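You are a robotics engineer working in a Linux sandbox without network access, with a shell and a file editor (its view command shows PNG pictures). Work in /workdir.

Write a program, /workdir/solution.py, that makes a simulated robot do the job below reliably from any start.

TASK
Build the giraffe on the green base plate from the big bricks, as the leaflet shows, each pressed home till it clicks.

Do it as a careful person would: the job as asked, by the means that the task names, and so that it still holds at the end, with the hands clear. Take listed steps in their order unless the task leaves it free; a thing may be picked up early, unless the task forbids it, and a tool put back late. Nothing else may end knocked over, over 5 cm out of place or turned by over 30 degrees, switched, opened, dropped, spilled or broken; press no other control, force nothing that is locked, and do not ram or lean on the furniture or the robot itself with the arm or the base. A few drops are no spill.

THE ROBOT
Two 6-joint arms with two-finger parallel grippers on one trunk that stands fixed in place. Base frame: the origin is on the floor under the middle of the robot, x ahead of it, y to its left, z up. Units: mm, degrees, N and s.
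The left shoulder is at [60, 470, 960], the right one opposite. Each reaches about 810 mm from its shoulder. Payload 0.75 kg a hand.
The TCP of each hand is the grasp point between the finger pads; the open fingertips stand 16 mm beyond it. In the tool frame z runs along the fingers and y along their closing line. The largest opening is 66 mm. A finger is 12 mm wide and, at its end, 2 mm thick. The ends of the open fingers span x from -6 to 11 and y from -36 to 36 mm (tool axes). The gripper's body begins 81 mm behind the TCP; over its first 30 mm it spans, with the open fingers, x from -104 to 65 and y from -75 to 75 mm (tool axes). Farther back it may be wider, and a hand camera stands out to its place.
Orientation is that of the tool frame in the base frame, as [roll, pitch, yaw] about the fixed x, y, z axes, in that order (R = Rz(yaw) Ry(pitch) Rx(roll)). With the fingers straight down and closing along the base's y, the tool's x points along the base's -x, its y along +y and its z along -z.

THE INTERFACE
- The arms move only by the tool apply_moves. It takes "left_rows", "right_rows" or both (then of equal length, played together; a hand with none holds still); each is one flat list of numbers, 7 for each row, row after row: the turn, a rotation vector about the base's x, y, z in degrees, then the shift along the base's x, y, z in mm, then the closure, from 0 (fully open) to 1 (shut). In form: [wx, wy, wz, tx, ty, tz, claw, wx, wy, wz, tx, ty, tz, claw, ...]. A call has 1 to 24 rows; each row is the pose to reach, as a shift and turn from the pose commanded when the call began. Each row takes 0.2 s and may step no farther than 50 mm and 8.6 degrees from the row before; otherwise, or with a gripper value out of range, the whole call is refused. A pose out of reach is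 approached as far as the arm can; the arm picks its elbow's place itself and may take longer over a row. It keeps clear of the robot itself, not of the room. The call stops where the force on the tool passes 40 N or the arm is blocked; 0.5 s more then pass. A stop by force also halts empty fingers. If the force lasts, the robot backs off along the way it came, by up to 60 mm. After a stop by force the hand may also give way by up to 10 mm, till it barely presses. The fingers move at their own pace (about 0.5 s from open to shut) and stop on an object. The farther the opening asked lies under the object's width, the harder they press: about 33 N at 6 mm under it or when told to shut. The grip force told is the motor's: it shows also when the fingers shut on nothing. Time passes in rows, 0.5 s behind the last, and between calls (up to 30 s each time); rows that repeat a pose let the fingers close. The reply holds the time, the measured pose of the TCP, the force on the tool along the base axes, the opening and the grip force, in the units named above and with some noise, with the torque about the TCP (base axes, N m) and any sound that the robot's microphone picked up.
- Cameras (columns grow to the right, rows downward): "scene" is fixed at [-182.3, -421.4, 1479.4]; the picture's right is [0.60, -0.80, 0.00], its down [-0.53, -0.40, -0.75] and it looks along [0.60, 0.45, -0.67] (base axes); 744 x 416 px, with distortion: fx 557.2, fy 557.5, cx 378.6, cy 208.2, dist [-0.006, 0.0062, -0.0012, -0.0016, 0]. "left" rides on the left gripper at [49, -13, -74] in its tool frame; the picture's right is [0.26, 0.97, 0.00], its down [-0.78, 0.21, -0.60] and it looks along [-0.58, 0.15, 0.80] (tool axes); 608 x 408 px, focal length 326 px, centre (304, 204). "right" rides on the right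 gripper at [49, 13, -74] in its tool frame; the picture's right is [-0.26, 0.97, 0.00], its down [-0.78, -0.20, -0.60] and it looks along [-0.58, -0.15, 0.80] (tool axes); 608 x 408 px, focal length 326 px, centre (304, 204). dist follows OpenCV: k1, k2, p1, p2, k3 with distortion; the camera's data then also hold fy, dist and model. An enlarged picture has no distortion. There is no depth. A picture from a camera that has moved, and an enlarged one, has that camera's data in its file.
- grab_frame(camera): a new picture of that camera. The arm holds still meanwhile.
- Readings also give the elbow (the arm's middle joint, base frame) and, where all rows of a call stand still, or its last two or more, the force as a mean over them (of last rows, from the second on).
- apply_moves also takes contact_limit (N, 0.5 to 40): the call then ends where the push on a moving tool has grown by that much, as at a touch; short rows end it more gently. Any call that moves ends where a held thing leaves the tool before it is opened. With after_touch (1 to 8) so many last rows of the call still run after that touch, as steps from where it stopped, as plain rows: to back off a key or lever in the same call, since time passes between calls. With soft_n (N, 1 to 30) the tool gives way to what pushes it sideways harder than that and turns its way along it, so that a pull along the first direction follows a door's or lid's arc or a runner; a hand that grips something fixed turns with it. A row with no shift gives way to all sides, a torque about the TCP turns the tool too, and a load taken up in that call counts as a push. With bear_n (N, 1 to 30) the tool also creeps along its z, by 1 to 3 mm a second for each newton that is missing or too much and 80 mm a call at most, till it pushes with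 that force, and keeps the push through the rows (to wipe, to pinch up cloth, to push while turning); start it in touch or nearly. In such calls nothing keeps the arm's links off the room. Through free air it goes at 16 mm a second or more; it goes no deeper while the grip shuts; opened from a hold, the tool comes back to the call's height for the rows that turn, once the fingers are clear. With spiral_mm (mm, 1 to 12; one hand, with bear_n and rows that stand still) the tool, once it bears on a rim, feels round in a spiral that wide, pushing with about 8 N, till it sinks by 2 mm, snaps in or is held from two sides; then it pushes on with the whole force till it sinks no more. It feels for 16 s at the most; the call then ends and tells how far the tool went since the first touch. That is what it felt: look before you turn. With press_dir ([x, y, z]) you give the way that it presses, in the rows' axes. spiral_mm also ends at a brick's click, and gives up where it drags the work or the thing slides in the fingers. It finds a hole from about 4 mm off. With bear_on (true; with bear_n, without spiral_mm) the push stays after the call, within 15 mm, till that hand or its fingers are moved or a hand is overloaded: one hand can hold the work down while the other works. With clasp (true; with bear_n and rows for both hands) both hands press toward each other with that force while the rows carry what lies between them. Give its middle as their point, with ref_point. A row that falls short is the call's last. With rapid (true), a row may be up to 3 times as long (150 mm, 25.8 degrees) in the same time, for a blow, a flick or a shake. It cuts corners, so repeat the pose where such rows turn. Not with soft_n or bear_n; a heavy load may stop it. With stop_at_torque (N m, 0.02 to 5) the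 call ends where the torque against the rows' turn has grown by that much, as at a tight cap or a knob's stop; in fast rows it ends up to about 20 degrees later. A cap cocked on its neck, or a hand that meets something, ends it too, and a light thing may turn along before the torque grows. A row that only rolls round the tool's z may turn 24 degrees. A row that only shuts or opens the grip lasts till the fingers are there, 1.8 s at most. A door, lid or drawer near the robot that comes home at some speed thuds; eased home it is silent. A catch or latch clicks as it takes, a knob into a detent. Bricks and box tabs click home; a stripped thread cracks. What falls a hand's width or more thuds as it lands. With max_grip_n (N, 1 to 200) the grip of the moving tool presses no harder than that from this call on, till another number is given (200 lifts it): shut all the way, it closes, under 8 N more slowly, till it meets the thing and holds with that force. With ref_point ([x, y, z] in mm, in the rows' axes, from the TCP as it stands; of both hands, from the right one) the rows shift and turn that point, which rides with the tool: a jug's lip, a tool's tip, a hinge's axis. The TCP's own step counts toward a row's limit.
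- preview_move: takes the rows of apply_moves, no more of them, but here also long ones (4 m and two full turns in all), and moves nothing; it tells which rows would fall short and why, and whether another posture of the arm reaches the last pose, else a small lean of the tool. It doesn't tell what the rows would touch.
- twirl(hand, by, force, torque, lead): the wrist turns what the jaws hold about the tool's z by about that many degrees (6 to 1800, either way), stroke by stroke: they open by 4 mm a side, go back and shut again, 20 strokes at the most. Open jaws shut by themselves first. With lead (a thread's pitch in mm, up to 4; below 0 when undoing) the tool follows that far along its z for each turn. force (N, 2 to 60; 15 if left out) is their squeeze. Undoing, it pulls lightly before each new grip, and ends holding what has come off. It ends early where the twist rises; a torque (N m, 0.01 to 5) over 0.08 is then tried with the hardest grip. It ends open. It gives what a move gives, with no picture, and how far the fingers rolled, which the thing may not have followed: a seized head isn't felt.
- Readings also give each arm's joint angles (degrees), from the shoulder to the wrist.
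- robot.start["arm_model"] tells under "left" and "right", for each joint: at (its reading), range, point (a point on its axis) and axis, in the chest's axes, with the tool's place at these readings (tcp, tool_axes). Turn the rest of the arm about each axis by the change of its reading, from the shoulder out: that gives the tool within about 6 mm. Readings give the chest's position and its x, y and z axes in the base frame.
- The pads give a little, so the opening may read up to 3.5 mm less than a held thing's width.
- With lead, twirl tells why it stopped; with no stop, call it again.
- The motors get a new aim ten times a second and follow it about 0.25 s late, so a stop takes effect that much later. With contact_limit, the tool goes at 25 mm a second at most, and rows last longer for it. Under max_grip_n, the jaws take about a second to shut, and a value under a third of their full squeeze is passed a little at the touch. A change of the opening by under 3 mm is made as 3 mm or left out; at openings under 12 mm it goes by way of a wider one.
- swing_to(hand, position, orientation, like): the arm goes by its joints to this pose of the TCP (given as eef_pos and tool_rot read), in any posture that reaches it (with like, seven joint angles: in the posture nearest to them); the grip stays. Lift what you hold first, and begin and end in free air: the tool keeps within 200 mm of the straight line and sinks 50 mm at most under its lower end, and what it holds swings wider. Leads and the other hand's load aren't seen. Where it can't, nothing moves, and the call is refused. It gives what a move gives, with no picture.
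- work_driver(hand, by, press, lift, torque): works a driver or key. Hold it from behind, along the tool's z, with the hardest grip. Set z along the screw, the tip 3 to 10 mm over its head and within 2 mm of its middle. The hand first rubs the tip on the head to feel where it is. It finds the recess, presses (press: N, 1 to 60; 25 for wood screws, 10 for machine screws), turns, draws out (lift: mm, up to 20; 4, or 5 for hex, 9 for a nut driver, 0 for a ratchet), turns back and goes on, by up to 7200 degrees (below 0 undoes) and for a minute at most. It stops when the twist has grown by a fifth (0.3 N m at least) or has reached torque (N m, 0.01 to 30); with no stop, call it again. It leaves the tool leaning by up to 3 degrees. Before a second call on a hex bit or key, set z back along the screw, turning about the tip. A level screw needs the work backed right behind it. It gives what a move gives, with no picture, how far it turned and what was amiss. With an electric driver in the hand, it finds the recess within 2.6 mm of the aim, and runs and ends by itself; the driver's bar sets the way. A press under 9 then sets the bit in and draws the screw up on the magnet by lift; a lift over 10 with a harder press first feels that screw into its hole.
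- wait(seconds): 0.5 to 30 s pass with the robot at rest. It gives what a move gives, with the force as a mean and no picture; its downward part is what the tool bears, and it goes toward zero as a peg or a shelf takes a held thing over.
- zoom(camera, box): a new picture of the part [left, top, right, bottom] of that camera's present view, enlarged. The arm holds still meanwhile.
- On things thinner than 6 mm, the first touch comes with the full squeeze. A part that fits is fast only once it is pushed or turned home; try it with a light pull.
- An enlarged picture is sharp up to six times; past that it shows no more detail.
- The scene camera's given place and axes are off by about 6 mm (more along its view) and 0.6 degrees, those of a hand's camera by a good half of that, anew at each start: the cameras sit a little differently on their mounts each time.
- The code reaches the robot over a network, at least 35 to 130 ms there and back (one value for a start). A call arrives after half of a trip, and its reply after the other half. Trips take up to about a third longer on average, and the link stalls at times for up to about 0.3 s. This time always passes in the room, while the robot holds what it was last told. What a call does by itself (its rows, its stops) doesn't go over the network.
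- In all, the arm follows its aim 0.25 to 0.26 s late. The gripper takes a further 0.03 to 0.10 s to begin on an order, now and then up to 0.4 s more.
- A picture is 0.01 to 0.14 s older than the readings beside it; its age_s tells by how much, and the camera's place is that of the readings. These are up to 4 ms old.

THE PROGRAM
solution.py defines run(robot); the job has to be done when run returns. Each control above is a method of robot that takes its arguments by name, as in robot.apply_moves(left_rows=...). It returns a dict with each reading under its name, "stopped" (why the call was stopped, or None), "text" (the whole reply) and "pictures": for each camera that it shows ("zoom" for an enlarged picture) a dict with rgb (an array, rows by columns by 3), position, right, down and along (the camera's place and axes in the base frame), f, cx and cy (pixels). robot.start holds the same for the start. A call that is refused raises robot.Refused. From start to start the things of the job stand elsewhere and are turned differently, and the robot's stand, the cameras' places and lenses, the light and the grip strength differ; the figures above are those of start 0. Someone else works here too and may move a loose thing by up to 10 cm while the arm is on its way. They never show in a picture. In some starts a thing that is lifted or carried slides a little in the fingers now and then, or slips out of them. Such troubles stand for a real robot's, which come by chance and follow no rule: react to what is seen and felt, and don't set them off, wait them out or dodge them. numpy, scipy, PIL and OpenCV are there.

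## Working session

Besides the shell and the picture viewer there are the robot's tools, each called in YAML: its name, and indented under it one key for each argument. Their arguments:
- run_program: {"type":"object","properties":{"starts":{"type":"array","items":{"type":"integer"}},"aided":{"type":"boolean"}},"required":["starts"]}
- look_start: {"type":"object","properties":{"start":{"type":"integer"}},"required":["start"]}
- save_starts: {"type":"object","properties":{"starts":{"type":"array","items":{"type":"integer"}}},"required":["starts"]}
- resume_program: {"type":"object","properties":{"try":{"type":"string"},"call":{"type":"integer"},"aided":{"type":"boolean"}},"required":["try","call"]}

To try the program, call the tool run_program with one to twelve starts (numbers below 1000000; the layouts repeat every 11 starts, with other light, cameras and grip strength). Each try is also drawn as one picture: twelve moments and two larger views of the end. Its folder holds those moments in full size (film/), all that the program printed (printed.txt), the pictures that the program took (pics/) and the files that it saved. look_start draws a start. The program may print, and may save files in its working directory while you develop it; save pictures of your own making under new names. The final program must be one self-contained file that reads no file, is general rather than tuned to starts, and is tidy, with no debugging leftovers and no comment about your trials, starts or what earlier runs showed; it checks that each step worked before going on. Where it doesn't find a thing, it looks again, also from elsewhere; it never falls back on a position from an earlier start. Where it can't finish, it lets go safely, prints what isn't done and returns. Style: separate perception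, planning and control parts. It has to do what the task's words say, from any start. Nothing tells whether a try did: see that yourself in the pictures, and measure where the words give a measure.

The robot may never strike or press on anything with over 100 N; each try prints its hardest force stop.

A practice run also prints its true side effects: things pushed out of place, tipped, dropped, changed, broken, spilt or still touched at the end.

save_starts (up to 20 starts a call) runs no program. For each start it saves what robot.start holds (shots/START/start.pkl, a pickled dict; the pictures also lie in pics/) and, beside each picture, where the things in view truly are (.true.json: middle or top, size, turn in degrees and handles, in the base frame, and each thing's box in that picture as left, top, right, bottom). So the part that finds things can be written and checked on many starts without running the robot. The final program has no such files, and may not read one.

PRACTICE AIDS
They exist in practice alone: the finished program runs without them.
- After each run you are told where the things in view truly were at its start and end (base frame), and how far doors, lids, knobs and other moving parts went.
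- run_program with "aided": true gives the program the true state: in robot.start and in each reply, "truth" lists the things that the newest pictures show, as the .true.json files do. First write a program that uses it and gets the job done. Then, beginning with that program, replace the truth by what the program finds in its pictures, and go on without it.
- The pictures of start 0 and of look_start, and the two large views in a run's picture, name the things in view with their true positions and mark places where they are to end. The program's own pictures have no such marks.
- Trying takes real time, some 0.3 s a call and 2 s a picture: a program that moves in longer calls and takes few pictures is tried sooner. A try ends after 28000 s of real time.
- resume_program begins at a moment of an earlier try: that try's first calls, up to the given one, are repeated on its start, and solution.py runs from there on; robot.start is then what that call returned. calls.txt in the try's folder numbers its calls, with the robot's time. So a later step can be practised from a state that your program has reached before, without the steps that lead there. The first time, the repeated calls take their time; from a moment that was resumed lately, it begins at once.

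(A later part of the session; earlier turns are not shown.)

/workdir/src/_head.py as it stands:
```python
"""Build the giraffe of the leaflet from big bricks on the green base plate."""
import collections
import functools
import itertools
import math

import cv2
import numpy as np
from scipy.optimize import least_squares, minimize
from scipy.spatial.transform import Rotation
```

```bash
cd /workdir && cat src/c_fit.py src/d_find.py
```

```text
# ---------------------------------------------------------------- perception: pictures and model fits

class View:
    """One picture with its pinhole model; poses given to it are in the camera's frame."""

    def __init__(self, picture):
        self.rgb = np.asarray(picture["rgb"])
        self.height, self.width = self.rgb.shape[:2]
        self.f = float(picture["f"])
        self.centre = np.array([picture["cx"], picture["cy"]], float) - 0.5
        u, _, vt = np.linalg.svd(np.array([picture["right"], picture["down"], picture["along"]], float).T)
        self.told = frame(u @ vt, picture["position"])
        self.blocked = np.zeros((self.height, self.width), bool)
        self._levels = {}

    def project(self, points):
        return points[..., :2] / np.maximum(points[..., 2:], 1.0) * self.f + self.centre

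    def rays(self, pixels):
        flat = (np.asarray(pixels, float) - self.centre) / self.f
        return np.concatenate([flat, np.ones(flat.shape[:-1] + (1,))], -1)

    def layer(self, blur):
        """Smoothed picture, its edge directions (doubled angle) and its noise."""
        blur = max(0.7, round(blur * 4) / 4)
        if blur not in self._levels:
            image = cv2.GaussianBlur(np.sqrt(self.rgb.astype(np.float32) + 12) * 20, (0, 0), blur)
            gx, gy = (cv2.Sobel(image, cv2.CV_32F, *order, ksize=3, scale=0.125) for order in ((1, 0), (0, 1)))
            xx, yy, xy = (gx * gx).sum(2), (gy * gy).sum(2), (gx * gy).sum(2)
            noise = max(math.sqrt(np.percentile((xx + yy)[::3, ::3], 40)), 0.5 / blur)
            power = xx + yy + (3 * noise) ** 2
            self._levels[blur] = image, np.dstack([(xx - yy) / power, 2 * xy / power]), noise
        return self._levels[blur]


class Model:
    """Parts fixed to each other, as (shape, pose) pairs in a common frame."""

    def __init__(self, parts):
        self.parts = list(parts)
        self.points = np.vstack([carry(T, s.points) for s, T in self.parts])
        self.tangents = np.vstack([s.tangents @ T[:3, :3].T for s, T in self.parts])
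        self.groups = np.concatenate([s.groups + 1000 * i for i, (s, _) in enumerate(self.parts)])
        self.on_stud = np.concatenate([s.groups < len(s.studs) for s, _ in self.parts])
        self.owner = self.groups // 1000

    def visible(self, view, pose, others=()):
        """Indices of the edge points in sight; others are (shape, pose in the camera) that may hide some."""
        seen = carry(pose, self.points)
        pixels = view.project(seen)
        keep = np.nonzero((seen[:, 2] > 15) & (pixels > 3).all(1)
                          & (pixels < [view.width - 4, view.height - 4]).all(1))[0]
        keep = keep[~view.blocked[pixels[keep, 1].astype(int), pixels[keep, 0].astype(int)]]
        for shape, T, margin in [(s, pose @ T, -0.04) for s, T in self.parts] + [(s, T, 0.8) for s, T in others]:
            back = inverse(T)
            keep = keep[~shape.hides(carry(back, seen[keep]), back[:3, 3], margin)]
        return keep


@functools.lru_cache(None)
def model_of(shape):
    return Model([(shape, np.eye(4))])


class Trace:
    """The visible edge points of a model as they fall into a picture."""

    def __init__(self, view, model, pose, index):
        self.view, self.index, self.pose = view, index, pose
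        self.points = carry(pose, model.points[index])
        self.pixels = view.project(self.points)
        along = view.project(self.points + 0.1 * model.tangents[index] @ pose[:3, :3].T) - self.pixels
        self.along = along / (np.linalg.norm(along, axis=1, keepdims=True) + 1e-9)
        self.across = self.along[:, ::-1] * [-1, 1]
        self.doubled = np.c_[self.across[:, 0] ** 2 - self.across[:, 1] ** 2, 2 * self.across.prod(1)]
        self.scale = view.f / np.median(self.points[:, 2])

    def jacobian(self, rows, directions):
        """Pixel motion of some points along given directions for a step of the pose."""
        points = self.points[rows]
        pull = np.c_[directions, -(directions * points[:, :2]).sum(1) / points[:, 2]] * self.view.f / points[:, 2:]
        return np.c_[pull, np.radians(np.cross(points - self.pose[:3, 3], pull))]

    def agreement(self, blur, rows=slice(None), shifts=None):
        """How well the picture's edges run along the model's, for each point (and pixel shift)."""
        field = self.view.layer(blur)[1]
        grid = self.pixels[rows, None] + (np.zeros((1, 1, 2)) if shifts is None else shifts)
        return (sample(field, grid) * self.doubled[rows, None]).sum(2)


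def sample(image, grid):
    grid = grid.astype(np.float32)
    return cv2.remap(image, grid[..., 0], grid[..., 1], cv2.INTER_LINEAR, borderMode=cv2.BORDER_REPLICATE)


def robust_step(jacobian, offsets, weights, widths, prior, pulled):
    """Pose step that explains most offsets; prior is an information matrix about the step `pulled`."""
    step = np.zeros(6)
    for width in widths:
        trust = weights / (1 + ((offsets - jacobian @ step) / width) ** 2) ** 2 / widths[-1] ** 2
        information = jacobian.T @ (jacobian * trust[:, None]) + prior
        step = np.linalg.solve(information, jacobian.T @ (trust * offsets) + prior @ pulled)
    return step, information


def match_groups(trace, model, span):
    """Shift each stud and each piece of edge by itself, up to span mm, onto the picture."""
    blur = max(0.7, 0.3 * trace.scale)
    count = int(np.clip(span * trace.scale / blur, 2, 14))
    steps = np.arange(-count, count + 1) * span * trace.scale / count
    square = np.stack(np.meshgrid(steps, steps), -1).reshape(-1, 2)
    groups = model.groups[trace.index]
    rows, directions, offsets, weights = [], [], [], []
    for group in np.unique(groups):
        members = np.nonzero(groups == group)[0]
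        stud = model.on_stud[trace.index[members[0]]]
        if len(members) < (20 if stud else 5):
            continue
        middle = members[len(members) // 2]
        shifts = square if stud else steps[:, None] * trace.across[middle]
        score = trace.agreement(blur, members, shifts[None]).mean(0)
        nearness = 1 - 0.3 * (shifts ** 2).sum(1) / steps[-1] ** 2
        best = np.argmax(score * nearness)
        close = (np.linalg.norm(shifts - shifts[best], axis=1) < 0.8 * trace.scale + steps[1] - steps[0])
        share = np.clip(score - 0.85 * score[best], 0, None) * close
        if score[best] < 0.2:
            continue
        shift = share @ shifts / share.sum()
        for direction in np.eye(2) if stud else [trace.across[middle]]:
            rows.append(members[np.argmax(trace.points[members] @ trace.pose[:3, 2])] if stud else middle)
            directions.append(direction)
            offsets.append(shift @ direction)
            weights.append(score[best] * (1.0 if stud else 0.6))
    if len(rows) < 4:
        return None
    return trace.jacobian(rows, np.array(directions)), np.array(offsets), np.array(weights)


def match_points(trace, span):
    """The nearest picture edge across each model point, to a fraction of a pixel."""
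    image, _, noise = trace.view.layer(0.15 * trace.scale)
    count = max(2, round(span * trace.scale))
    steps = np.arange(-count - 2, count + 3)
    line = trace.pixels[:, None] + steps[None, :, None] * trace.across[:, None]
    profile = sum(sample(image, line + side * trace.scale * trace.along[:, None]) for side in (-0.4, 0, 0.4)) / 3
    slope = np.linalg.norm(profile[:, 2:] - profile[:, :-2], axis=2) / 2
    before, here, after = slope[:, :-2], slope[:, 1:-1], slope[:, 2:]
    merit = np.where((here >= before) & (here > after), np.minimum(here, 8 * noise), 0)
    merit = merit * np.exp(-0.5 * (steps[2:-2] / (0.7 * count)) ** 2)
    pick = np.arange(len(merit)), merit.argmax(1)
    bend = np.minimum(before[pick] - 2 * here[pick] + after[pick], -1e-6)
    found = merit[pick] > 0
    offsets = np.where(found, steps[2:-2][pick[1]] + 0.5 * (before[pick] - after[pick]) / bend, 0)
    return offsets, found * np.clip((here[pick] / noise - 1) / 3, 0, 1)


Fit = collections.namedtuple("Fit", "pose score count information")
NO_FIT = Fit(None, 0.0, 0, None)


def fit_model(view, model, pose, spans=(4.0, 2.0), doubt=(5.0, 3.0), others=()):
    """Refine a pose in the camera's frame: first by whole studs and edges, then point by point."""
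    prior = np.diag(np.repeat(1 / np.square(doubt), 3))
    first = pose
    for span, coarse in [(s, True) for s in spans] + [(s, False) for s in (0.8, 0.6, 0.5, 0.5)]:
        index = model.visible(view, pose, others)
        if len(index) < 25:
            return NO_FIT
        trace = Trace(view, model, pose, index)
        if coarse:
            matches = match_groups(trace, model, span)
            if matches is None:
                return NO_FIT
            widths = np.geomspace(span, 0.4, 8) * trace.scale
        else:
            offsets, weights = match_points(trace, span)
            matches = trace.jacobian(slice(None), trace.across), offsets, 0.25 * weights
            widths = np.geomspace(0.5, 0.2, 4) * max(trace.scale, 2.5)
        step, information = robust_step(*matches, widths, prior, difference(first, pose))
        pose = nudge(pose, step)
    trace = Trace(view, model, pose, index)
    return Fit(pose, float(trace.agreement(0.2 * trace.scale).mean()), len(index), information)


# ---------------------------------------------------------------- perception: colours, outlines and fingers

TIP_DEPTH = 16.0
PAD_MIDDLE = 3.5

Blob = collections.namedtuple("Blob", "colour mask rim centre area whole")
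Outline = collections.namedtuple("Outline", "pose overlap")


def colour_masks(view):
    """Pixels of each brick colour, judged against the white of the table."""
    image = cv2.GaussianBlur(view.rgb.astype(np.float32), (0, 0), 1.0) + 4
    value = image.max(2)
    pale = (image.min(2) > 0.75 * value) & (value >= np.percentile(value, 60)) & ~view.blocked
    white = np.median(image[pale], 0) if pale.sum() > 200 else np.full(3, 180.0)
    red, green, blue = np.moveaxis(image / white, 2, 0)
    depth = 1 - blue / red
    hue = (green - blue) / np.maximum(red - blue, 1e-3)
    warm = (depth > 0.2) & (hue > 0.12) & (hue < 0.85) & (red > 0.1)
    brown = warm & (hue < 0.55) & (depth < 0.6) & (red < 0.62)
    masks = {"green": (green > 1.3 * red) & (green > 1.15 * blue) & (green > 0.1), "brown": brown,
             "orange": warm & (hue < 0.5) & (depth > 0.45) & ~brown,
             "yellow": warm & (hue >= 0.5) & (depth > 0.5) & ~brown}
    kernel = np.ones((3, 3), np.uint8)
    return {name: cv2.morphologyEx(cv2.morphologyEx((mask & ~view.blocked).astype(np.uint8), cv2.MORPH_CLOSE, kernel),
                                   cv2.MORPH_OPEN, kernel) for name, mask in masks.items()}


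def find_blobs(view, smallest=120):
    """Patches of one colour; the rim holds the points of the outline where nothing hides the patch."""
    masks, blobs = colour_masks(view), []
    hidden = view.blocked.copy()
    hidden[[0, -1], :] = hidden[:, [0, -1]] = True
    for colour, mask in masks.items():
        covering = hidden | (colour == "green") * (masks["yellow"] | masks["orange"] | masks["brown"]).astype(bool)
        covering = cv2.dilate(covering.astype(np.uint8), np.ones((7, 7), np.uint8))
        for contour in cv2.findContours(mask, cv2.RETR_EXTERNAL, cv2.CHAIN_APPROX_NONE)[0]:
            area = cv2.contourArea(contour)
            points = contour[:, 0]
            free = covering[points[:, 1], points[:, 0]] == 0
            if area < smallest or free.sum() < 20:
                continue
            filled = cv2.drawContours(np.zeros_like(mask), [contour], 0, 1, -1).astype(bool)
            rim = points[free][::max(1, free.sum() // 70)].astype(float)
            blobs.append(Blob(colour, filled, rim, np.argwhere(filled).mean(0)[::-1], area, free.mean() > 0.97))
    return blobs


def silhouette(view, points):
    return cv2.convexHull(view.project(points).astype(np.float32))[:, 0].astype(float)


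def fill(view, polygon):
    corners = np.round(np.clip(polygon, -5000, 5000) * 8).astype(np.int32)
    return cv2.fillConvexPoly(np.zeros(view.blocked.shape, np.uint8), corners, 1, shift=3).astype(bool)


def outside(polygon, pixels):
    """How far each pixel lies outside a convex polygon (below zero inside)."""
    sides = np.roll(polygon, -1, 0) - polygon
    normals = sides[:, ::-1] * [1, -1] / (np.linalg.norm(sides, axis=1, keepdims=True) + 1e-9)
    return (pixels @ normals.T - (polygon * normals).sum(1)).max(1)


def ground_point(view, camera, pixel, height):
    """Where the ray through a pixel meets a level plane, or None."""
    ray = camera[:3, :3] @ view.rays(pixel)
    return camera[:3, 3] + ray * (height - camera[2, 3]) / ray[2] if ray[2] < -0.2 else None


def fit_outline(view, camera, shape, blob, table, leeway, guesses=None):
    """The upright pose of a part whose silhouette best matches a blob; leeway is the doubt of its height."""
    middle = ground_point(view, camera, blob.centre, table + shape.height / 2)
    if middle is None:
        return Outline(None, 0.0)
    back, scale = inverse(camera), view.f / norm(middle - camera[:3, 3])
    if guesses is None:
        guesses = [(*middle[:2], yaw) for yaw in np.arange(0, min(shape.period, 360), 30.0)]

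    def misses(x):
        polygon = silhouette(view, carry(back @ level(*x), shape.hull))
        return (outside(polygon, blob.rim) + 0.5) / scale

    best = Outline(None, 0.0)
    for x, y, yaw in guesses:
        first = state = np.array([x, y, table, yaw])
        prior = np.diag(1 / np.square([30.0, 30.0, leeway / 4, 60.0]))
        for width in np.geomspace(shape.radius / 2, 1.0, 8):
            now = misses(state)
            jacobian = np.array([misses(state + 0.3 * step) - now for step in np.eye(4)]).T / 0.3
            trust = 1 / (1 + (now / width) ** 2)
            state = state - np.linalg.solve(jacobian.T @ (jacobian * trust[:, None]) + prior,
                                            jacobian.T @ (trust * now) + prior @ (state - first))
        drawn = fill(view, silhouette(view, carry(back @ level(*state), shape.hull))) & ~view.blocked
        overlap = (drawn & blob.mask).sum() / (drawn | blob.mask).sum()
        if overlap > best.overlap:
            best = Outline(level(*state), float(overlap))
    return best


def finger_edges(gap, length):
    """For each finger, the edges that outline its end in the tool's frame: tip, near side and far side."""
    for side in (-1, 1):
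        near, far, back = (np.array([x, side * (gap / 2 + y), TIP_DEPTH]) for x, y in ((-0.9, 0), (9, 0), (9, 1.8)))
        yield [(near, far), (near, near + length * np.array([-0.35, side * 0.094, -1])),
               (back, back + length * np.array([0.2, side * 0.445, -1]))]


def finger_mask(view, mount, gap):
    """The part of a hand camera's picture that the fingers may cover."""
    mask = np.zeros_like(view.blocked)
    for _, near, far in finger_edges(gap, 30.0):
        ends = view.project(carry(inverse(mount), [*near, *far])).reshape(2, 2, 2)
        mask |= fill(view, cv2.convexHull(np.vstack([ends[:, 0], ends[:, 0] + 8 * (ends[:, 1] - ends[:, 0])])
                                          .astype(np.float32))[:, 0])
    size = 2 * round(view.f / 80) + 1
    return cv2.dilate(mask.astype(np.uint8), np.ones((size, size), np.uint8)).astype(bool)


def find_mount(views, mount, gap):
    """The camera's true place on the hand, from where the open fingers stand in several pictures."""
    bright = np.max([view.rgb.max(2) for view in views], 0).astype(np.float32)
    bright = np.clip(bright, 0, np.percentile(bright, 60))
    points, inward = [], []
    for edges in finger_edges(gap, 28.0):
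        middle = np.mean([edges[1][1], edges[2][1], *edges[0]], 0)
        for (start, end), count in zip(edges, (8, 12, 12)):
            points += [(start + t * (end - start), start + (t + 0.01) * (end - start), middle)
                       for t in np.linspace(0.15, 0.85, count)]
    here, ahead, middle = np.moveaxis(carry(inverse(mount), points), 1, 0)
    along = views[0].project(ahead) - views[0].project(here)
    inward = along[:, ::-1] * [-1, 1] / np.linalg.norm(along, axis=1, keepdims=True)
    inward *= np.sign(((views[0].project(middle) - views[0].project(here)) * inward).sum(1, keepdims=True))
    best = np.zeros(3)
    for step, blur in ((2.0, 3.0), (0.5, 1.2), (0.12, 1.0)):
        image = cv2.GaussianBlur(bright, (0, 0), blur)
        shifts = best + step * np.array(list(itertools.product(range(-6, 7), repeat=3)))
        pixels = views[0].project(here[None] - (shifts @ mount[:3, :3])[:, None])
        best = shifts[np.argmax((sample(image, pixels - blur * inward) - sample(image, pixels + blur * inward)).mean(1))]
    return frame(mount[:3, :3], mount[:3, 3] + best)
```

```bash
cd /workdir && cat src/f_kin.py src/g_map.py src/h_eye.py src/k_arm.py
```

```text
# ---------------------------------------------------------------- planning: the arms' kinematics

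class Chain:
    """Kinematics of one arm's six joints, from the model that the robot gives."""

    def __init__(self, start, hand):
        model = start["arm_model"][hand]
        chest = frame(np.array(start["chest axes"], float).T, start["chest position"])
        self.used = [i for i, axis in enumerate(model["axis"]) if norm(axis) > 0.5]
        self.rest = np.array(model["at"], float)[self.used]
        self.limits = np.array(model["range"], float)[self.used]
        self.points = carry(chest, np.array(model["point"])[self.used])
        axes = np.array(model["axis"], float)[self.used] @ chest[:3, :3].T
        self.axes = axes / np.linalg.norm(axes, axis=1, keepdims=True)
        u, _, vt = np.linalg.svd(np.array(model["tool_axes"], float).T)
        self.tool = chest @ frame(u @ vt, model["tcp"])
        self.shoulder, elbow, wrist = self.points[1], self.points[2], self.points[4]
        self.upper, self.fore = norm(elbow - self.shoulder), norm(wrist - elbow)
        self.hand = norm(self.tool[:3, 3] - wrist)
        self.rest_bearing = heading(wrist - self.shoulder)
        self.rest_slopes = self._slopes(wrist)

    def _slopes(self, wrist):
        """Angles of upper arm and forearm from the vertical, elbow up, or None out of reach."""
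        line = wrist - self.shoulder
        span = norm(line)
        if not abs(self.upper - self.fore) + 50 < span < self.upper + self.fore - 0.5:
            return None
        slope = math.atan2(norm(line[:2]), line[2])
        lift = math.acos((self.upper ** 2 + span ** 2 - self.fore ** 2) / (2 * self.upper * span))
        drop = math.acos((self.fore ** 2 + span ** 2 - self.upper ** 2) / (2 * self.fore * span))
        return np.degrees([slope - lift, slope + drop])

    def links(self, q):
        """The motion of each link from the model's posture."""
        turns = Rotation.from_rotvec(self.axes * (q - self.rest)[:, None], degrees=True).as_matrix()
        T, out = np.eye(4), []
        for R, point in zip(turns, self.points):
            T = T @ frame(R, point - R @ point)
            out.append(T)
        return out

    def forward(self, q):
        return self.links(q)[-1] @ self.tool

    def jacobian(self, q):
        """Shift (mm) and turn (degrees) of the TCP for one degree of each joint."""
        links = self.links(q)
        tcp = (links[-1] @ self.tool)[:3, 3]
        axes = np.array([T[:3, :3] @ axis for T, axis in zip(links, self.axes)])
        points = np.array([carry(T, point) for T, point in zip(links, self.points)])
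        return np.vstack([np.radians(np.cross(axes, tcp - points)).T, axes.T])

    def refine(self, q, T, rounds=3, damping=1e-6):
        for _ in range(rounds):
            J = self.jacobian(q)
            q = q + np.linalg.solve(J.T @ J + damping * np.eye(6), J.T @ difference(T, self.forward(q)))
        return q

    def solve(self, T):
        """Joint angles for a pose of the TCP (elbow up, wrist bent down), or None."""
        wrist = T[:3, 3] - self.hand * T[:3, 2]
        slopes = self._slopes(wrist)
        if slopes is None:
            return None
        q = self.rest.copy()
        q[0] += self.axes[0, 2] * wrap(heading(wrist - self.shoulder) - self.rest_bearing)
        upper, fore = slopes - self.rest_slopes
        q[1:3] += upper, fore - upper
        R = self.links(q)[2][:3, :3]
        roll, bend = R @ self.axes[3], R @ self.axes[4]
        rest_z, z = R @ self.tool[:3, 2], T[:3, 2]
        outward = roll * np.sign(self.axes[3] @ (self.points[4] - self.points[2]))
        normal = np.cross(outward, z)
        q[3] += math.degrees(math.atan2(np.cross(bend, normal) @ roll, bend @ normal))
        q[4] += math.degrees(math.acos(np.clip(outward @ z, -1, 1)) - math.acos(np.clip(outward @ rest_z, -1, 1)))
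        x = self.forward(q)[:3, 0]
        spin = math.degrees(math.atan2(np.cross(x, T[:3, 0]) @ z, x @ T[:3, 0]))
        q[5] = wrap(q[5] + spin * np.sign(self.axes[5] @ self.tool[:3, 2]))
        return q


# ---------------------------------------------------------------- perception: the map

JOINT_DOUBT = np.array([1.0, 1.0, 1.5, 3.0, 3.0, 4.0])
JOINT_DRIFT = np.array([0.04, 0.04, 0.05, 0.1, 0.1, 0.1])
MOUNT_DOUBT = np.array([0.7, 0.7, 1.0, 0.3, 0.3, 0.3])


class Map:
    """A Kalman filter over the table's height, the arms' reading errors and the places of the parts."""

    def __init__(self, chains, mounts, table):
        self.chains, self.mounts = chains, dict(mounts)
        self.mean, self.spread, self.slots = np.zeros(0), np.zeros((0, 0)), {}
        self.reset("table", [table], [6.0])
        for hand in chains:
            self.reset(hand, np.zeros(12), np.concatenate([JOINT_DOUBT, MOUNT_DOUBT]))

    def reset(self, key, values, doubts):
        """Set some entries anew, free of all the others."""
        if key not in self.slots:
            self.slots[key] = len(self.mean) + np.arange(len(values))
            self.mean, self.spread = np.pad(self.mean, (0, len(values))), np.pad(self.spread, (0, len(values)))
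        slot = self.slots[key]
        self.spread[slot, :] = self.spread[:, slot] = 0
        self.mean[slot], self.spread[slot, slot] = values, np.square(doubts)

    def loosen(self, key, doubts):
        slot = self.slots[key][:len(doubts)]
        self.spread[slot, slot] += np.square(doubts)

    def put(self, part, pose):
        self.reset(part, [pose[0, 3], pose[1, 3], heading(pose[:, 0])], [40.0, 40.0, 30.0])

    @property
    def table(self):
        return self.mean[0]

    def offsets(self, hand):
        """What has to be added to the joints' readings."""
        return self.mean[self.slots[hand][:6]]

    def mount(self, hand):
        return nudge(self.mounts[hand], self.mean[self.slots[hand][6:]])

    def camera(self, hand, joints):
        return self.chains[hand].forward(joints + self.offsets(hand)) @ self.mount(hand)

    def pose(self, part):
        x, y, yaw = self.mean[self.slots[part]]
        return level(x, y, self.table, yaw)

    def observe(self, hand, joints, part, fit, symmetry):
        """Take in a part's pose as fitted in a hand camera's picture; returns how surprising it was."""
        slot = np.concatenate([self.slots["table"], self.slots[hand], self.slots[part]])

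        def predict(x):
            camera = self.chains[hand].forward(joints + x[1:7]) @ nudge(self.mounts[hand], x[7:13])
            return inverse(camera) @ level(x[13], x[14], x[0], x[15])

        turn = heading((inverse(predict(self.mean[slot])) @ fit.pose)[:, 0])
        seen = fit.pose @ level(0, 0, 0, wrap(turn, symmetry) - turn)
        noise = 6 * np.linalg.inv(fit.information) + np.diag(np.repeat([0.4, 0.15], 3) ** 2)
        self.loosen(hand, JOINT_DRIFT)
        change = np.zeros(len(self.mean))
        for _ in range(2):
            x = (self.mean + change)[slot]
            expected = predict(x)
            jacobian = np.zeros((6, len(self.mean)))
            jacobian[:, slot] = np.array([difference(predict(x + 0.1 * e), expected) for e in np.eye(16)]).T / 0.1
            miss = difference(seen, expected) + jacobian @ change
            total = jacobian @ self.spread @ jacobian.T + noise
            surprise = math.sqrt(miss @ np.linalg.solve(total, miss) / 6)
            total += noise * max(0.0, surprise ** 2 / 2 - 1)
            gain = np.linalg.solve(total, jacobian @ self.spread).T
            change = gain @ miss
        self.mean = self.mean + change
        self.spread = self.spread - gain @ total @ gain.T
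        self.miss = miss
        return surprise

# ---------------------------------------------------------------- perception: the hand cameras

GOOD_FIT = 0.66


class Part:
    """One thing to build with; a carrier (the base plate) has other parts fixed on it."""

    def __init__(self, shape):
        self.shape, self.model = shape, model_of(shape)


class Shot:
    """A hand camera's picture with the joints' readings that belong to it."""

    def __init__(self, picture, hand, joints, gap, world):
        self.view, self.hand, self.joints, self.world = View(picture), hand, joints, world
        self.view.blocked = finger_mask(self.view, world.mount(hand), gap)

    @property
    def camera(self):
        return self.world.camera(self.hand, self.joints)

    def blobs(self):
        return find_blobs(self.view)


class Eye:
    """Takes pictures with one hand's camera."""

    def __init__(self, arm, world):
        self.arm, self.world = arm, world
        self.lens = View(arm.link.robot.start["pictures"][arm.hand])

    def shot(self, points=None):
        """A picture; enlarged about some points of the camera's frame if they are given."""
        arm, size = self.arm, np.array([self.lens.width, self.lens.height])
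        share = 1.0
        if points is not None:
            pixels = self.lens.project(points).clip(0, size)
            share = max(((pixels.max(0) - pixels.min(0) + 40) / size).max(), 0.25)
        if share > 0.9:
            picture = arm.link.call("grab_frame", camera=arm.hand)["pictures"][arm.hand]
        else:
            corner = ((pixels.max(0) + pixels.min(0) - share * size) / 2).clip(0, size * (1 - share))
            box = [int(value) for value in (*corner, *(corner + share * size))]
            picture = arm.link.call("zoom", camera=arm.hand, box=box)["pictures"]["zoom"]
        return Shot(picture, arm.hand, arm.joints, arm.read("finger_gap"), self.world)

# ---------------------------------------------------------------- control: one arm

OPENING = 66.0
DEAD_BAND = np.array([0.24, 0.72, 0.22, 0.1, 0.1, 0.2])
FINE_STEP = np.array([0.035, 0.04, 0.05, 0.04, 0.04, 0.15])
STIFFNESS = np.array([2.0, 4.5, 4.0, 1.0, 2.4, 0.5])


class Link:
    """The line to the robot; keeps the newest readings."""

    def __init__(self, robot):
        self.robot, self.readings = robot, robot.start

    def call(self, name, **arguments):
        reply = getattr(self.robot, name)(**arguments)
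        if "left_eef_pos" in reply:
            self.readings = reply
        return reply


class Arm:
    """Moves one arm to true poses, allowing for its reading errors and each joint's dead band."""

    def __init__(self, link, hand, chain, offsets):
        self.link, self.hand, self.chain, self.offsets = link, hand, chain, offsets
        self.aim = self.read_pose
        self.claw = 0.0
        self.band = DEAD_BAND.copy()
        self.middle = np.array([0.0, -1.1, -0.5, 0.0, 0.0, 0.0])

    def read(self, name):
        return self.link.readings[self.hand + "_" + name]

    @property
    def read_pose(self):
        return frame(Rotation.from_euler("xyz", self.read("tool_rot"), degrees=True).as_matrix(), self.read("eef_pos"))

    @property
    def joints(self):
        """The joints' readings, sharpened by the reading of the tool's pose."""
        told = np.array(self.read("joint angles"), float)[self.chain.used]
        J = self.chain.jacobian(told)
        return told + np.linalg.solve(J.T @ J + np.eye(6), J.T @ difference(self.read_pose, self.chain.forward(told)))

    @property
    def pose(self):
        return self.chain.forward(self.joints + self.offsets())

    @property
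    def aimed_joints(self):
        return self.chain.refine(self.joints, self.aim, 4, 1e-3)

    def joints_for(self, T):
        return self.chain.solve(T) - self.offsets()

    def play(self, aims, **options):
        """Send joint aims as rows, with rows between where a step would be too long."""
        poses, last, before = [], self.aim, self.aimed_joints
        for q in aims:
            step = difference(self.chain.forward(q), last)
            count = int(max(norm(step[:3]) / 46, norm(step[3:]) / 8)) + 1
            poses += [self.chain.forward(before + (q - before) * (i + 1) / count) for i in range(count)]
            last, before = poses[-1], q
        for first in range(0, len(poses), 24):
            steps = [difference(T, self.aim) for T in poses[first:first + 24]]
            rows = [float(value) for step in steps for value in (*step[3:], *step[:3], self.claw)]
            reply = self.link.call("apply_moves", **{self.hand + "_rows": rows}, **options)
            self.aim = poses[first:first + 24][-1]
            if reply["stopped"] or "out of reach" in reply["text"]:
                self.aim = self.read_pose
                return False
        return True

    def swing(self, T):
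        """Go by the joints to a pose as it reads; from then on the commanded pose is known exactly."""
        angles = Rotation.from_matrix(T[:3, :3]).as_euler("xyz", degrees=True)
        self.link.call("swing_to", hand=self.hand, position=T[:3, 3].tolist(), orientation=angles.tolist(),
                       like=self.read("joint angles"))
        self.aim = T

    def learn(self, before, pushed):
        """Note where each joint's dead band lies, from how a move ended."""
        now = self.joints
        lag, moved = self.aimed_joints - now, now - before
        surplus = (lag - self.middle) * pushed - self.band
        surplus = np.where(moved * pushed < FINE_STEP, np.maximum(surplus, 0), surplus)
        share = np.array([0.5, 0.5, 0.5, 0.25, 0.2, 0.25]) if np.abs(moved).max() < 8 else np.array([0.7, 0.8, 0.8, 0.25, 0.2, 0.25])
        self.middle += pushed * surplus * share

    def follow(self, goals, settle=2, **options):
        """Lead the joints through these angles, each aimed ahead by its dead band."""
        start = rest = self.joints
        aim, pushed, aims = self.aimed_joints, np.zeros(6), []
        for goal in goals:
            moving = np.abs(goal - rest) > FINE_STEP
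            pushed = np.where(moving, np.sign(goal - rest), pushed)
            aim = np.where(moving, goal + self.middle + pushed * self.band, aim)
            rest = np.where(moving, goal, rest)
            aims.append(aim)
        done = self.play(aims + [aim] * settle, **options)
        if done:
            self.learn(np.where((rest - start) * pushed > 0, start, self.joints - pushed), pushed)
        return done

    def go(self, *poses, pace=40.0, **options):
        """Move the TCP along straight lines through true poses, slowing down at the end."""
        way, last = [], self.pose
        for T in poses:
            step = difference(T, last)
            count = int(max(norm(step[:3]) / pace, norm(step[3:]) / 7)) + 1
            way += [nudge(last, step * (i + 1) / count) for i in range(count)]
            last = T
        if norm(step[:3]) / count > 12:
            way.insert(-1, nudge(last, -0.3 * step / count))
        return self.follow([self.joints_for(T) for T in way], **options)

    def trim(self, T, point):
        """Bring a point of the tool over its place at a pose, and the tool to that pose's turn, by the wrist alone."""
        q, now = self.joints, self.pose
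        J = self.chain.jacobian(q + self.offsets())[:, 3:]
        lever = now[:3, :3] @ point
        shift = J[:3] + np.radians(np.cross(J[3:].T, lever)).T
        wanted = np.append((carry(T, point) - carry(now, point))[:2], difference(T, now)[5])
        return self.follow([q + np.append(np.zeros(3), np.linalg.solve(np.vstack([shift[:2], J[5]]), wanted))])

    def grip(self, gap, **options):
        self.claw = 1 - gap / OPENING
        return self.play([self.aimed_joints], **options)

    def bearing(self, q, point, force):
        """How far the joints' aims must lead their angles q for a point of the tool to push with a force."""
        true = q + self.offsets()
        J, lever = self.chain.jacobian(true), self.chain.forward(true)[:3, :3] @ point
        torque = (np.degrees(J[:3]).T @ force + J[3:].T @ np.cross(lever, force)) / 1000
        return torque / STIFFNESS
```

```bash
cd /workdir && cat exp.py solution.py load.py
```

```text
from load import *
import pickle,time
np.set_printoptions(linewidth=200,suppress=True,precision=2)
def down(x,y,z,yaw,lean=0): return level(x,y,z,yaw)@frame(rotation([0,180-lean,0]))
class LogLink(Link):
    def __init__(s,robot): super().__init__(robot); s.log=[('start',{},robot.start)]; s.tag=None
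    def call(s,name,**kw):
        r=super().call(name,**kw); s.log.append((name,dict(kw,tag=s.tag),r))
        if name in('apply_moves','swing_to'):
            ex=[l for l in r['text'].split('\n') if not l.startswith(('left','right','t:','chest','stops so far'))]
            if ex or r['stopped']: print('   !!',len(s.log)-1,r['stopped'],ex)
        return r
class Rig:
    def __init__(s,robot):
        s.robot=robot; s.link=LogLink(robot); H=('left','right')
        s.chains={h:Chain(robot.start,h) for h in H}
        s.arms={h:Arm(s.link,h,s.chains[h],lambda h=h:s.map.offsets(h)) for h in H}
        s.map=Map(s.chains,{h:frame((inverse(s.arms[h].read_pose)@View(robot.start['pictures'][h]).told)[:3,:3],[48.5,-13 if h=='left' else 13,-73.5]) for h in H},730)
        s.eyes={h:Eye(s.arms[h],s.map) for h in H}; s.parts=[]; s.n=0
        for t in robot.start['truth']:
            sh=shape_of(t['name'])
            if sh: p=Part(sh); s.parts.append(p); s.map.put(p,level(*t['centre'][:2],730,t['yaw']+180*sh.sloped))
        s.base=[p for p in s.parts if p.shape is BASE][0]; s.built=[(BASE,np.eye(4))]
    def save(s): pickle.dump(s.link.log,open('log.pkl','wb'))
    def dump(s,shot,items):
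        img=None
        for m,P,o in items: img=draw(shot.view,m,P,img,others=o)
        s.n+=1; cv2.imwrite(f'v{s.n:02d}.png',img[...,::-1])
    def locate(s,shot,part,others=(),outline=True):
        cam=shot.camera; P=s.map.pose(part); v=shot.view
        if outline:
            px=v.project(carry(inverse(cam),P[:3,3])); bl=[b for b in shot.blobs if b.colour==part.shape.colour]
            b=min(bl,key=lambda b:norm(b.centre-px)); P=fit_outline(v,cam,part.shape,b,s.map.table,6,[(*P[:2,3],heading(P[:,0]))]).pose
        f=fit_model(v,part.model,inverse(cam)@P,others=others)
        su=s.map.observe(shot.hand,shot.joints,part,f,part.shape.period) if f.score>0.6 else -1
        if f.score<0.65 or su>2: print(f'  see {part.shape.name} {f.score:.2f} n {f.count} s {su:.1f}',s.map.miss.round(1))
        return f
    def calibrate(s,h):
        a=s.arms[h]; c=s.map.pose(s.base)[:3,3]; sh=[]; a.swing(down(c[0],c[1],960,0)); print('swing lag',a.aimed_joints-a.joints)
        for dx,dy,z,yaw in((-20,0,900,0),(-10,-30,880,-35),(-10,30,860,35)):
            a.go(down(c[0]+dx,c[1]+dy,z,yaw)); sh.append(s.eyes[h].shot())
        s.map.mounts[h]=find_mount([x.view for x in sh],s.map.mounts[h],66); print('mount',s.map.mounts[h][:3,3])
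        for x in sh: x.view.blocked=finger_mask(x.view,s.map.mount(h),66); s.locate(x,s.base)
        print('offsets',s.map.offsets(h))
    def pick(s,h,part,depth=6.0,turn=None):
        a,e=s.arms[h],s.eyes[h]; P=s.map.pose(part); yaw=heading(P[:,0]); turn=wrap(yaw,part.shape.period)-yaw if turn is None else turn
        G=level(0,0,depth,turn)@down(0,0,0,0)@level(-PAD_MIDDLE,0,-TIP_DEPTH)
        up=a.pose.copy(); up[2,3]=max(up[2,3],810)
        a.claw=0; T=nudge(P@G,np.array([0,0,50,0,0,0.])); over=T.copy(); over[2,3]=up[2,3]
        a.go(up,over,T); s.locate(e.shot(),part)
        T=s.map.pose(part)@G; a.go(nudge(T,np.array([0,0,22,0,0,0.]))); a.go(T,pace=10); a.go(T); print('  grasp err',difference(a.pose,T))
        a.grip(0); rel=inverse(a.pose)@s.map.pose(part); print('  gap',a.read('finger_gap'),a.read('grasp_force'),'expect',rel[:3,3])
        a.go(nudge(a.pose,np.array([0,0,45,0,0,0.]))); rel[1,3]=0
        return s.inhand(h,part,rel)
    def inhand(s,h,part,rel,shot=None):
        X=s.map.mount(h); g=inverse(X)@rel; shot=shot or s.eyes[h].shot(carry(g,part.shape.hull))
        f=fit_model(shot.view,part.model,g,spans=(3,1.5),doubt=(3,3)); new=X@f.pose
        print(f'  in hand {f.score:.2f}',new[:3,3],'moved',difference(new,rel)); s.dump(shot,[(part.model,f.pose,())]); return new
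    def both(s,h,part,rel,slot):
        shot=s.eyes[h].shot(); X=s.map.mount(h); s.map.loosen(s.base,[1.5,1.5,1])
        f=fit_model(shot.view,part.model,inverse(X)@rel,spans=(3,1.5),doubt=(3,3)); o=[(part.shape,f.pose)]
        g=s.locate(shot,s.base,o,False); s.dump(shot,[(part.model,f.pose,()),(s.base.model,g.pose,o)])
        off=difference(inverse(g.pose@slot)@f.pose,np.eye(4)); off[5]=wrap(off[5],part.shape.period)
        print(f'  look {f.score:.2f} {g.score:.2f} off',off,'plate',s.map.mean[s.map.slots[s.base]]); s.off=off; return X@f.pose,shot.camera@g.pose
import sys; sys.path.insert(0,'/workdir')
from exp import *
UP=lambda z:np.array([0,0,z,0,0,0.])
def run(robot):
    r=Rig(robot); h='left'; a=r.arms[h]; sys.stdout=open('out.txt','w')
    try:
        r.arms['right'].go(down(300,-350,1020,0)); r.calibrate(h)
        near=sorted([p for p in r.parts if p.shape in(BROWN,YELLOW,ORANGE)],key=lambda p:norm(r.map.pose(p)[:2,3]-[60,470]))
        one=lambda s:[p for p in r.parts if p.shape is s][0]
        for part,x,z,err in((near[0],32,0,(2,0)),(near[1],-32,0,(0,2)),(one(BODY),0,1,(0,0)),(near[2],32,2,(-2,0)),(one(CAP),32,3,(0,0))):
            print(part.shape.name)
            rel=r.pick(h,part,1.5 if part.shape is CAP else 6.0,None if part.shape is not BODY else wrap(heading(r.map.pose(part)[:,0]),180)-heading(r.map.pose(part)[:,0])); slot=level(x,0,PLATE_HEIGHT+z*BRICK_HEIGHT)
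            def tool(B,up,err=(0,0)):
                Ts=[B@slot@level(*err,up,k)@inverse(rel) for k in np.arange(0,360,part.shape.period)]
                return max(Ts,key=lambda T:-T[:3,0]@r.map.pose(r.base)[:3,0])
            where=lambda:inverse(B@slot)[:3]@(a.pose@rel)[:,3]
            T=tool(r.map.pose(r.base),25); over=T.copy(); over[2,3]=max(T[2,3],830); up=a.pose; up[2,3]=over[2,3]
            a.go(up,over,T); rel,B=r.both(h,part,rel,slot); pt=rel[:3,3]
            for attempt in range(6):
                T=tool(B,7.5,err); a.go(T,pace=8); print(' hover',where())
                for i in range(3):
                    if norm(where()[:2]-err)<0.4: break
                    a.trim(T,pt); print(' trim',where())
                if attempt==0: rel,B=r.both(h,part,rel,slot)
                mid=a.middle.copy(); now=a.pose; T=tool(B,2.5,err)
                for i in range(3):
                    q=a.joints; d=a.chain.solve(nudge(a.pose,UP(2.5-where()[2])))-a.chain.solve(a.pose); a.follow([q+d]); a.middle=mid.copy(); print(' land',where(),a.read('ft_force'))
                    if where()[2]<4.7: break
                rel,B=r.both(h,part,rel,slot); err=(0,0)
                for i in range(3):
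                    if norm(r.off[:2])<0.6 or r.off[2]<3.6: break
                    a.trim(tool(B,4),pt); a.middle=mid.copy(); print(' slide',where(),a.read('ft_force')); rel,B=r.both(h,part,rel,slot)
                if norm(r.off[:2])<0.8: break
            q=a.joints; base=a.aimed_joints
            for F in(4,8,12,16,20,24,28,32):
                ok=a.play([base+a.bearing(q,pt,np.array([0,0,-F]))]*2); print(' press',F,where(),a.read('ft_force'))
                if 'click' in r.link.readings['text'] or not ok: break
            r.both(h,part,rel,slot); a.play([base]*2); a.grip(50); a.go(nudge(a.pose,UP(40)))
            r.built.append((part.shape,slot)); r.base.model=Model(r.built); s=r.eyes[h].shot(); f=r.locate(s,r.base,(),False); r.dump(s,[(r.base.model,f.pose,())])
    finally: r.save(); sys.stdout.flush()
import glob
_src=open('/workdir/src/_head.py').read()+'\n'.join(open(f).read() for f in sorted(glob.glob('/workdir/src/[a-z]_*.py')))
open('/tmp/_all.py','w').write(_src)
exec(compile(_src,'/tmp/_all.py','exec'))
def draw(view,model,pose,img=None,col=(255,0,255),others=()):
    img=view.rgb.copy() if img is None else img
    if pose is None: return img
    idx=model.visible(view,pose,others)
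    for u,v in view.project(carry(pose,model.points[idx])): img[int(round(v)),int(round(u))]=col
    return img
def shape_of(name):
    if 'base' in name: return BASE
    if 'building' in name: return CAP
    if 'sloped' in name: return RUMP
    if 'six' in name: return BODY
    if 'three' in name: return HEAD
    if 'brick' in name: return {'b':BROWN,'y':YELLOW,'o':ORANGE}[name[0]]
```

```bash
cd /workdir && cat runs/012_start1/out.txt | head -150; ls runs/012_start1 runs/012_start1/pics | head -80
```

```text
swing lag [ 0.11 -0.45 -0.93 -0.19 -0.38  0.65]
mount [ 47.76  -9.62 -73.9 ]
offsets [ 0.    0.15 -0.24 -0.01 -0.11  4.62]
yellow 2x2 brick
  grasp err [-1.47  0.23 -1.    0.17  0.27 -0.22]
  gap 30.4 25.1 expect [ 4.08  0.53 22.79]
  in hand 0.86 [ 3.34  0.05 21.73] moved [-0.73  0.05 -1.06 -0.01 -0.7   0.03]
  look 0.87 0.86 off [-0.06 -0.73 25.6  -0.03 -0.11 -0.28] plate [293.83  68.05  32.04]
 hover [ 2.15 -2.07  8.58]
 trim [1.97 0.1  8.47]
  look 0.85 0.86 off [1.97 0.23 8.24 0.22 0.12 0.16] plate [294.04  67.78  32.03]
 land [1.99 1.39 4.04] [-1.7, 2.9, 5.9]
  look 0.85 0.86 off [1.97 1.6  4.17 0.42 0.24 0.11] plate [294.2   67.58  32.01]
 slide [1.95 1.15 4.22] [1.1, 0.9, 6.6]
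  look 0.86 0.86 off [ 1.93  1.55  4.25 -0.15  0.62  0.24] plate [294.42  67.24  32.02]
 slide [ 0.42 -0.12  4.2 ] [-0.7, 1.2, 7.5]
  look 0.85 0.86 off [ 1.96  1.57  4.22 -0.93  0.72  0.1 ] plate [294.05  65.26  31.91]
 slide [1.89 1.45 4.22] [0.0, 2.0, 7.7]
  look 0.86 0.86 off [ 1.91  1.53  4.23 -0.93  0.73  0.15] plate [294.04  65.01  31.92]
 hover [1.09 1.6  6.74]
 trim [-0.7  -0.33  8.06]
 trim [-0.21  0.7   8.37]
 trim [-0.28  0.38  8.66]
 land [ 0.37 -1.14  4.14] [-1.6, 2.6, 6.6]
  look 0.86 0.86 off [ 0.52 -1.32  4.09  0.3  -0.06 -0.27] plate [293.85  65.02  31.89]
 slide [ 0.51 -1.14  4.08] [-0.4, 2.2, 4.9]
  look 0.86 0.86 off [ 0.63 -1.35  4.01  0.54  0.15  0.16] plate [293.63  65.11  31.9 ]
 slide [ 0.63 -1.08  4.01] [0.3, 0.0, 6.1]
  look 0.86 0.86 off [ 0.59 -1.33  3.99  0.61  0.18 -0.01] plate [293.54  65.27  31.97]
 slide [ 0.58 -1.33  3.99] [-0.4, 0.7, 5.5]
  look 0.85 0.85 off [ 0.58 -1.29  3.99  0.61  0.15 -0.03] plate [293.55  65.24  31.98]
 hover [ 0.95 -1.93  8.32]
 trim [0.7  1.6  7.95]
 trim [ 0.49 -0.23  7.96]
 trim [ 0.58 -0.7   8.05]
 land [ 0.49 -2.7   4.27] [-0.1, 0.1, 2.7]
  look 0.85 0.86 off [ 0.59 -2.81  4.48 -0.89 -0.69 -0.06] plate [293.43  65.21  31.95]
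 slide [ 0.48 -0.66  4.65] [-0.6, 0.6, 4.1]
  look 0.85 0.86 off [ 0.48 -0.69  4.28 -0.45 -0.11 -0.05] plate [293.34  65.33  31.94]
 slide [ 0.47 -0.7   4.28] [-0.7, 1.8, 4.6]
  look 0.85 0.86 off [ 0.47 -0.69  4.29 -0.47 -0.14 -0.06] plate [293.31  65.33  31.94]
 slide [ 0.47 -0.69  4.29] [-0.3, 0.6, 3.1]
  look 0.85 0.86 off [ 0.48 -0.69  4.28 -0.47 -0.13 -0.07] plate [293.3   65.3   31.95]
 hover [0.57 1.54 5.98]
 trim [-0.82 -1.58  7.11]
 trim [-0.25  0.4   7.59]
 trim [-0.28  0.17  7.89]
 land [0.07 0.41 3.27] [-2.1, 3.7, 1.1]
  look 0.85 0.86 off [ 0.19  0.03  3.68  0.13 -0.08 -0.04] plate [293.12  65.37  32.  ]
 press 4 [-0.21 -0.39  3.28] [-0.7, 0.8, 4.1]
 press 8 [-0.08 -0.56  2.89] [-0.5, 1.6, 9.6]
 press 12 [-0.19 -0.41  0.99] [1.3, -1.5, 9.8]
   !! 63 None ['heard: click']
 press 16 [-0.15 -0.12  0.17] [0.5, -2.3, 16.0]
  look 0.84 0.85 off [ 0.22  0.07  0.    0.22 -0.1   0.08] plate [292.9   65.16  31.9 ]
orange 2x2 brick
  grasp err [-0.51 -0.4  -0.51 -0.07  0.03  0.13]
  gap 30.4 25.1 expect [ 2.88  0.97 23.29]
  in hand 0.90 [ 3.41  0.1  23.2 ] moved [ 0.54  0.1  -0.09 -0.31 -0.53  0.42]
  look 0.84 0.84 off [-0.34  0.18 28.17 -0.19  0.08 -0.16] plate [292.96  65.07  31.77]
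 hover [0.13 2.25 7.11]
  look 0.83 0.83 off [ 0.29  2.21  6.93  0.05 -0.09 -0.11] plate [292.84  64.97  31.73]
 land [0.24 1.71 4.12] [-0.8, 0.4, 7.3]
  look 0.83 0.82 off [ 0.23  2.11  4.23  0.03 -0.17 -0.04] plate [292.98  64.77  31.79]
 slide [0.21 1.19 4.22] [-0.3, 2.2, 8.5]
  look 0.83 0.83 off [ 0.23  2.07  4.21 -0.28 -0.47 -0.09] plate [293.36  64.04  31.84]
 slide [0.33 1.21 4.21] [-0.1, 1.7, 8.4]
  look 0.83 0.83 off [ 0.23  2.03  4.23 -0.42 -0.6  -0.13] plate [293.8   63.43  31.9 ]
 slide [-0.3   1.08  4.14] [-1.2, 2.0, 7.6]
  look 0.84 0.83 off [ 0.22  2.03  4.24 -0.62 -0.77 -0.17] plate [293.91  62.4   31.94]
 hover [0.24 1.98 4.61]
 trim [-0.59 -1.09  4.83]
 trim [ 0.05 -0.99  4.82]
 trim [ 0.27 -1.01  4.62]
 land [ 0.3  -1.76  4.52] [-2.9, 5.7, 6.4]
  look 0.84 0.82 off [ 0.2  -1.23  4.48 -0.29 -0.34  0.23] plate [294.24  61.98  31.95]
 slide [ 0.23 -1.38  4.48] [-1.1, 2.5, 5.6]
  look 0.85 0.82 off [ 0.2  -1.24  4.48 -0.32 -0.37  0.22] plate [294.36  61.82  31.95]
 slide [ 0.14 -1.33  4.48] [-0.8, 2.5, 6.2]
  look 0.85 0.83 off [ 0.19 -1.27  4.5  -0.34 -0.37  0.24] plate [294.34  61.74  31.99]
 slide [ 0.16 -1.24  4.51] [0.3, 0.1, 4.3]
  look 0.85 0.82 off [ 0.18 -1.24  4.48 -0.32 -0.35  0.21] plate [294.4   61.68  31.96]
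 hover [0.17 1.38 6.56]
 trim [-0.27  0.48  7.77]
 trim [ 0.49 -1.05  8.76]
 trim [ 0.55 -1.38  9.47]
 land [-0.93 -2.6   6.  ] [0.1, 0.2, 1.5]
 land [-0.11 -4.39  4.69] [0.7, 0.7, 1.1]
  look 0.84 0.83 off [-0.19 -4.14  4.7  -0.92 -0.9  -0.28] plate [294.61  61.54  32.02]
 slide [-0.25 -0.52  4.78] [-0.2, 0.4, 1.1]
  look 0.84 0.83 off [-0.03 -0.56  4.52 -0.13 -0.12 -0.06] plate [294.4   61.51  31.98]
 press 4 [-0.08  0.29  3.23] [-1.1, 1.4, 5.2]
 press 8 [0.02 0.23 2.93] [0.3, 0.3, 8.7]
 press 12 [-0.24  0.24  1.02] [-0.8, 1.5, 11.5]
   !! 113 None ['heard: click']
 press 16 [-0.21  0.08  0.31] [2.0, -2.8, 15.5]
  look 0.84 0.83 off [0.18 0.05 0.21 0.22 0.24 0.19] plate [294.07  61.44  31.96]
yellow 2x6 brick
  grasp err [-0.54 -0.85  0.75  0.11 -0.04  0.04]
  gap 30.4 24.8 expect [ 2.82 -0.82 22.54]
  in hand 0.87 [ 2.84  0.09 22.79] moved [ 0.02  0.09  0.25  0.02 -0.19  0.01]
  look 0.87 0.86 off [-2.6  -0.54 26.51 -0.58  0.43 -0.51] plate [293.99  61.95  32.12]
 hover [2.57 1.15 5.4 ]
 trim [-0.11 -1.09  5.56]
 trim [-0.06 -0.97  5.56]
 trim [ 0.03 -1.02  5.46]
  look 0.86 0.85 off [-0.22 -1.15  5.69 -0.15  0.52  0.1 ] plate [294.08  62.05  32.16]
 land [-0.32 -1.69  4.6 ] [-4.2, 4.8, 5.8]
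  look 0.86 0.87 off [-0.19 -1.19  4.65 -0.13  0.45  0.14] plate [294.29  61.54  32.13]
 slide [ 0.15 -0.83  4.54] [-2.2, 1.7, 3.6]
  look 0.85 0.83 off [ 0.21 -0.73  4.49  0.05  0.33 -0.04] plate [294.35  61.32  32.12]
 slide [ 0.17 -0.57  4.5 ] [-1.4, 2.5, 3.5]
  look 0.85 0.83 off [ 0.18 -0.61  4.51  0.05  0.36 -0.19] plate [294.35  61.25  32.08]
 slide [ 0.24 -0.64  4.51] [-1.5, 3.1, 2.3]
  look 0.85 0.82 off [ 0.17 -0.66  4.51  0.15  0.39 -0.15] plate [294.42  61.24  32.12]
 press 4 [0.18 0.37 3.69] [-0.3, -0.2, 7.4]
 press 8 [0.18 0.38 3.49] [-1.3, 2.8, 10.2]
 press 12 [0.26 0.33 3.3 ] [-0.4, 1.2, 15.4]
 press 16 [0.4  0.36 3.2 ] [0.1, -0.2, 19.5]
 press 20 [0.35 0.27 3.  ] [-0.5, -0.2, 23.0]
   !! 147 None ['heard: click']
 press 24 [0.05 0.22 0.68] [-0.2, -0.1, 21.8]
  look 0.85 0.83 off [ 0.    0.21  0.31  0.29  0.16 -0.02] plate [294.54  61.32  32.1 ]
brown 2x2 brick
  grasp err [-0.71 -0.75  0.83 -0.19 -0.29 -0.27]
  gap 30.4 25.2 expect [ 2.56 -0.66 23.12]
  in hand 0.90 [ 2.34  0.07 23.27] moved [-0.22  0.07  0.15  0.11 -0.75  0.11]
  look 0.82 0.79 off [-4.41 -1.92 26.08 -0.06 -0.38 -0.03] plate [293.82  62.94  32.15]
 hover [-1.63 -0.35  8.78]
 trim [-1.3  -0.19  8.48]
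 trim [-1.81  0.09  8.19]
  look 0.84 0.81 off [-1.77 -0.21  7.85 -0.24 -0.07  0.1 ] plate [293.66  63.41  32.18]
 land [-0.91 -0.16  4.04] [-0.1, -0.9, 3.6]
  look 0.86 0.80 off [-1.05 -0.16  4.36 -0.28 -0.12  0.14] plate [293.79  63.55  32.15]
 slide [-0.91 -0.13  4.36] [-1.0, 1.0, 4.3]
  look 0.86 0.81 off [-1.02 -0.12  4.33 -0.27 -0.09  0.1 ] plate [293.91  63.65  32.15]
 slide [-1.02 -0.12  4.33] [-3.2, 0.6, 5.2]
  look 0.86 0.81 off [-0.99 -0.14  4.32 -0.27 -0.12  0.07] plate [293.92  63.69  32.15]
 slide [-0.99 -0.12  4.33] [-2.3, 0.7, 3.4]
  look 0.86 0.80 off [-0.98 -0.13  4.31 -0.22 -0.11  0.07] plate [293.93  63.75  32.14]
 hover [1.74 1.32 6.69]
 trim [0.13 0.89 7.31]
 trim [0.14 0.49 7.7 ]
 trim [0.23 0.04 8.31]
 land [ 0.78 -2.67  4.51] [1.3, -1.1, 5.8]
  look 0.85 0.82 off [ 0.74 -2.39  4.39 -0.57  0.04  0.05] plate [294.06  63.68  32.11]
 slide [ 0.64 -1.16  4.39] [-0.6, 0.0, 1.3]
  look 0.86 0.81 off [ 0.81 -1.61  4.37 -0.57  0.47  0.38] plate [293.77  63.94  32.15]
 slide [ 0.81 -0.24  2.87] [1.4, -2.2, 4.8]
  look 0.86 0.80 off [ 0.27 -0.09  3.19 -0.4   0.73 -0.11] plate [294.25  64.03  32.21]
runs/012_start1:
calls.txt
film
film.png
log.pkl
out.txt
pics
printed.txt
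solution.py
v01.png
v02.png
v03.png
v04.png
v05.png
v06.png
v07.png
v08.png
v09.png
v10.png
v11.png
v12.png
v13.png
v14.png
v15.png
v16.png
v17.png
v18.png
v19.png
v20.png
v21.png
v22.png
v23.png
v24.png
v25.png
v26.png
v27.png
v28.png
v29.png
v30.png
v31.png
v32.png
v33.png
v34.png
v35.png
v36.png
v37.png
v38.png
v39.png
v40.png
v41.png
v42.png
v43.png
v44.png
v45.png
v46.png
v47.png
v48.png
v49.png
v50.png
v51.png
v52.png
v53.png
v54.png
v55.png
v56.png
v57.png
v58.png
v59.png
v60.png

runs/012_start1/pics:
000_left.json
000_left.png
000_right.json
000_right.png
000_scene.json
000_scene.png
004_left.json
004_left.png
007_left.json
```

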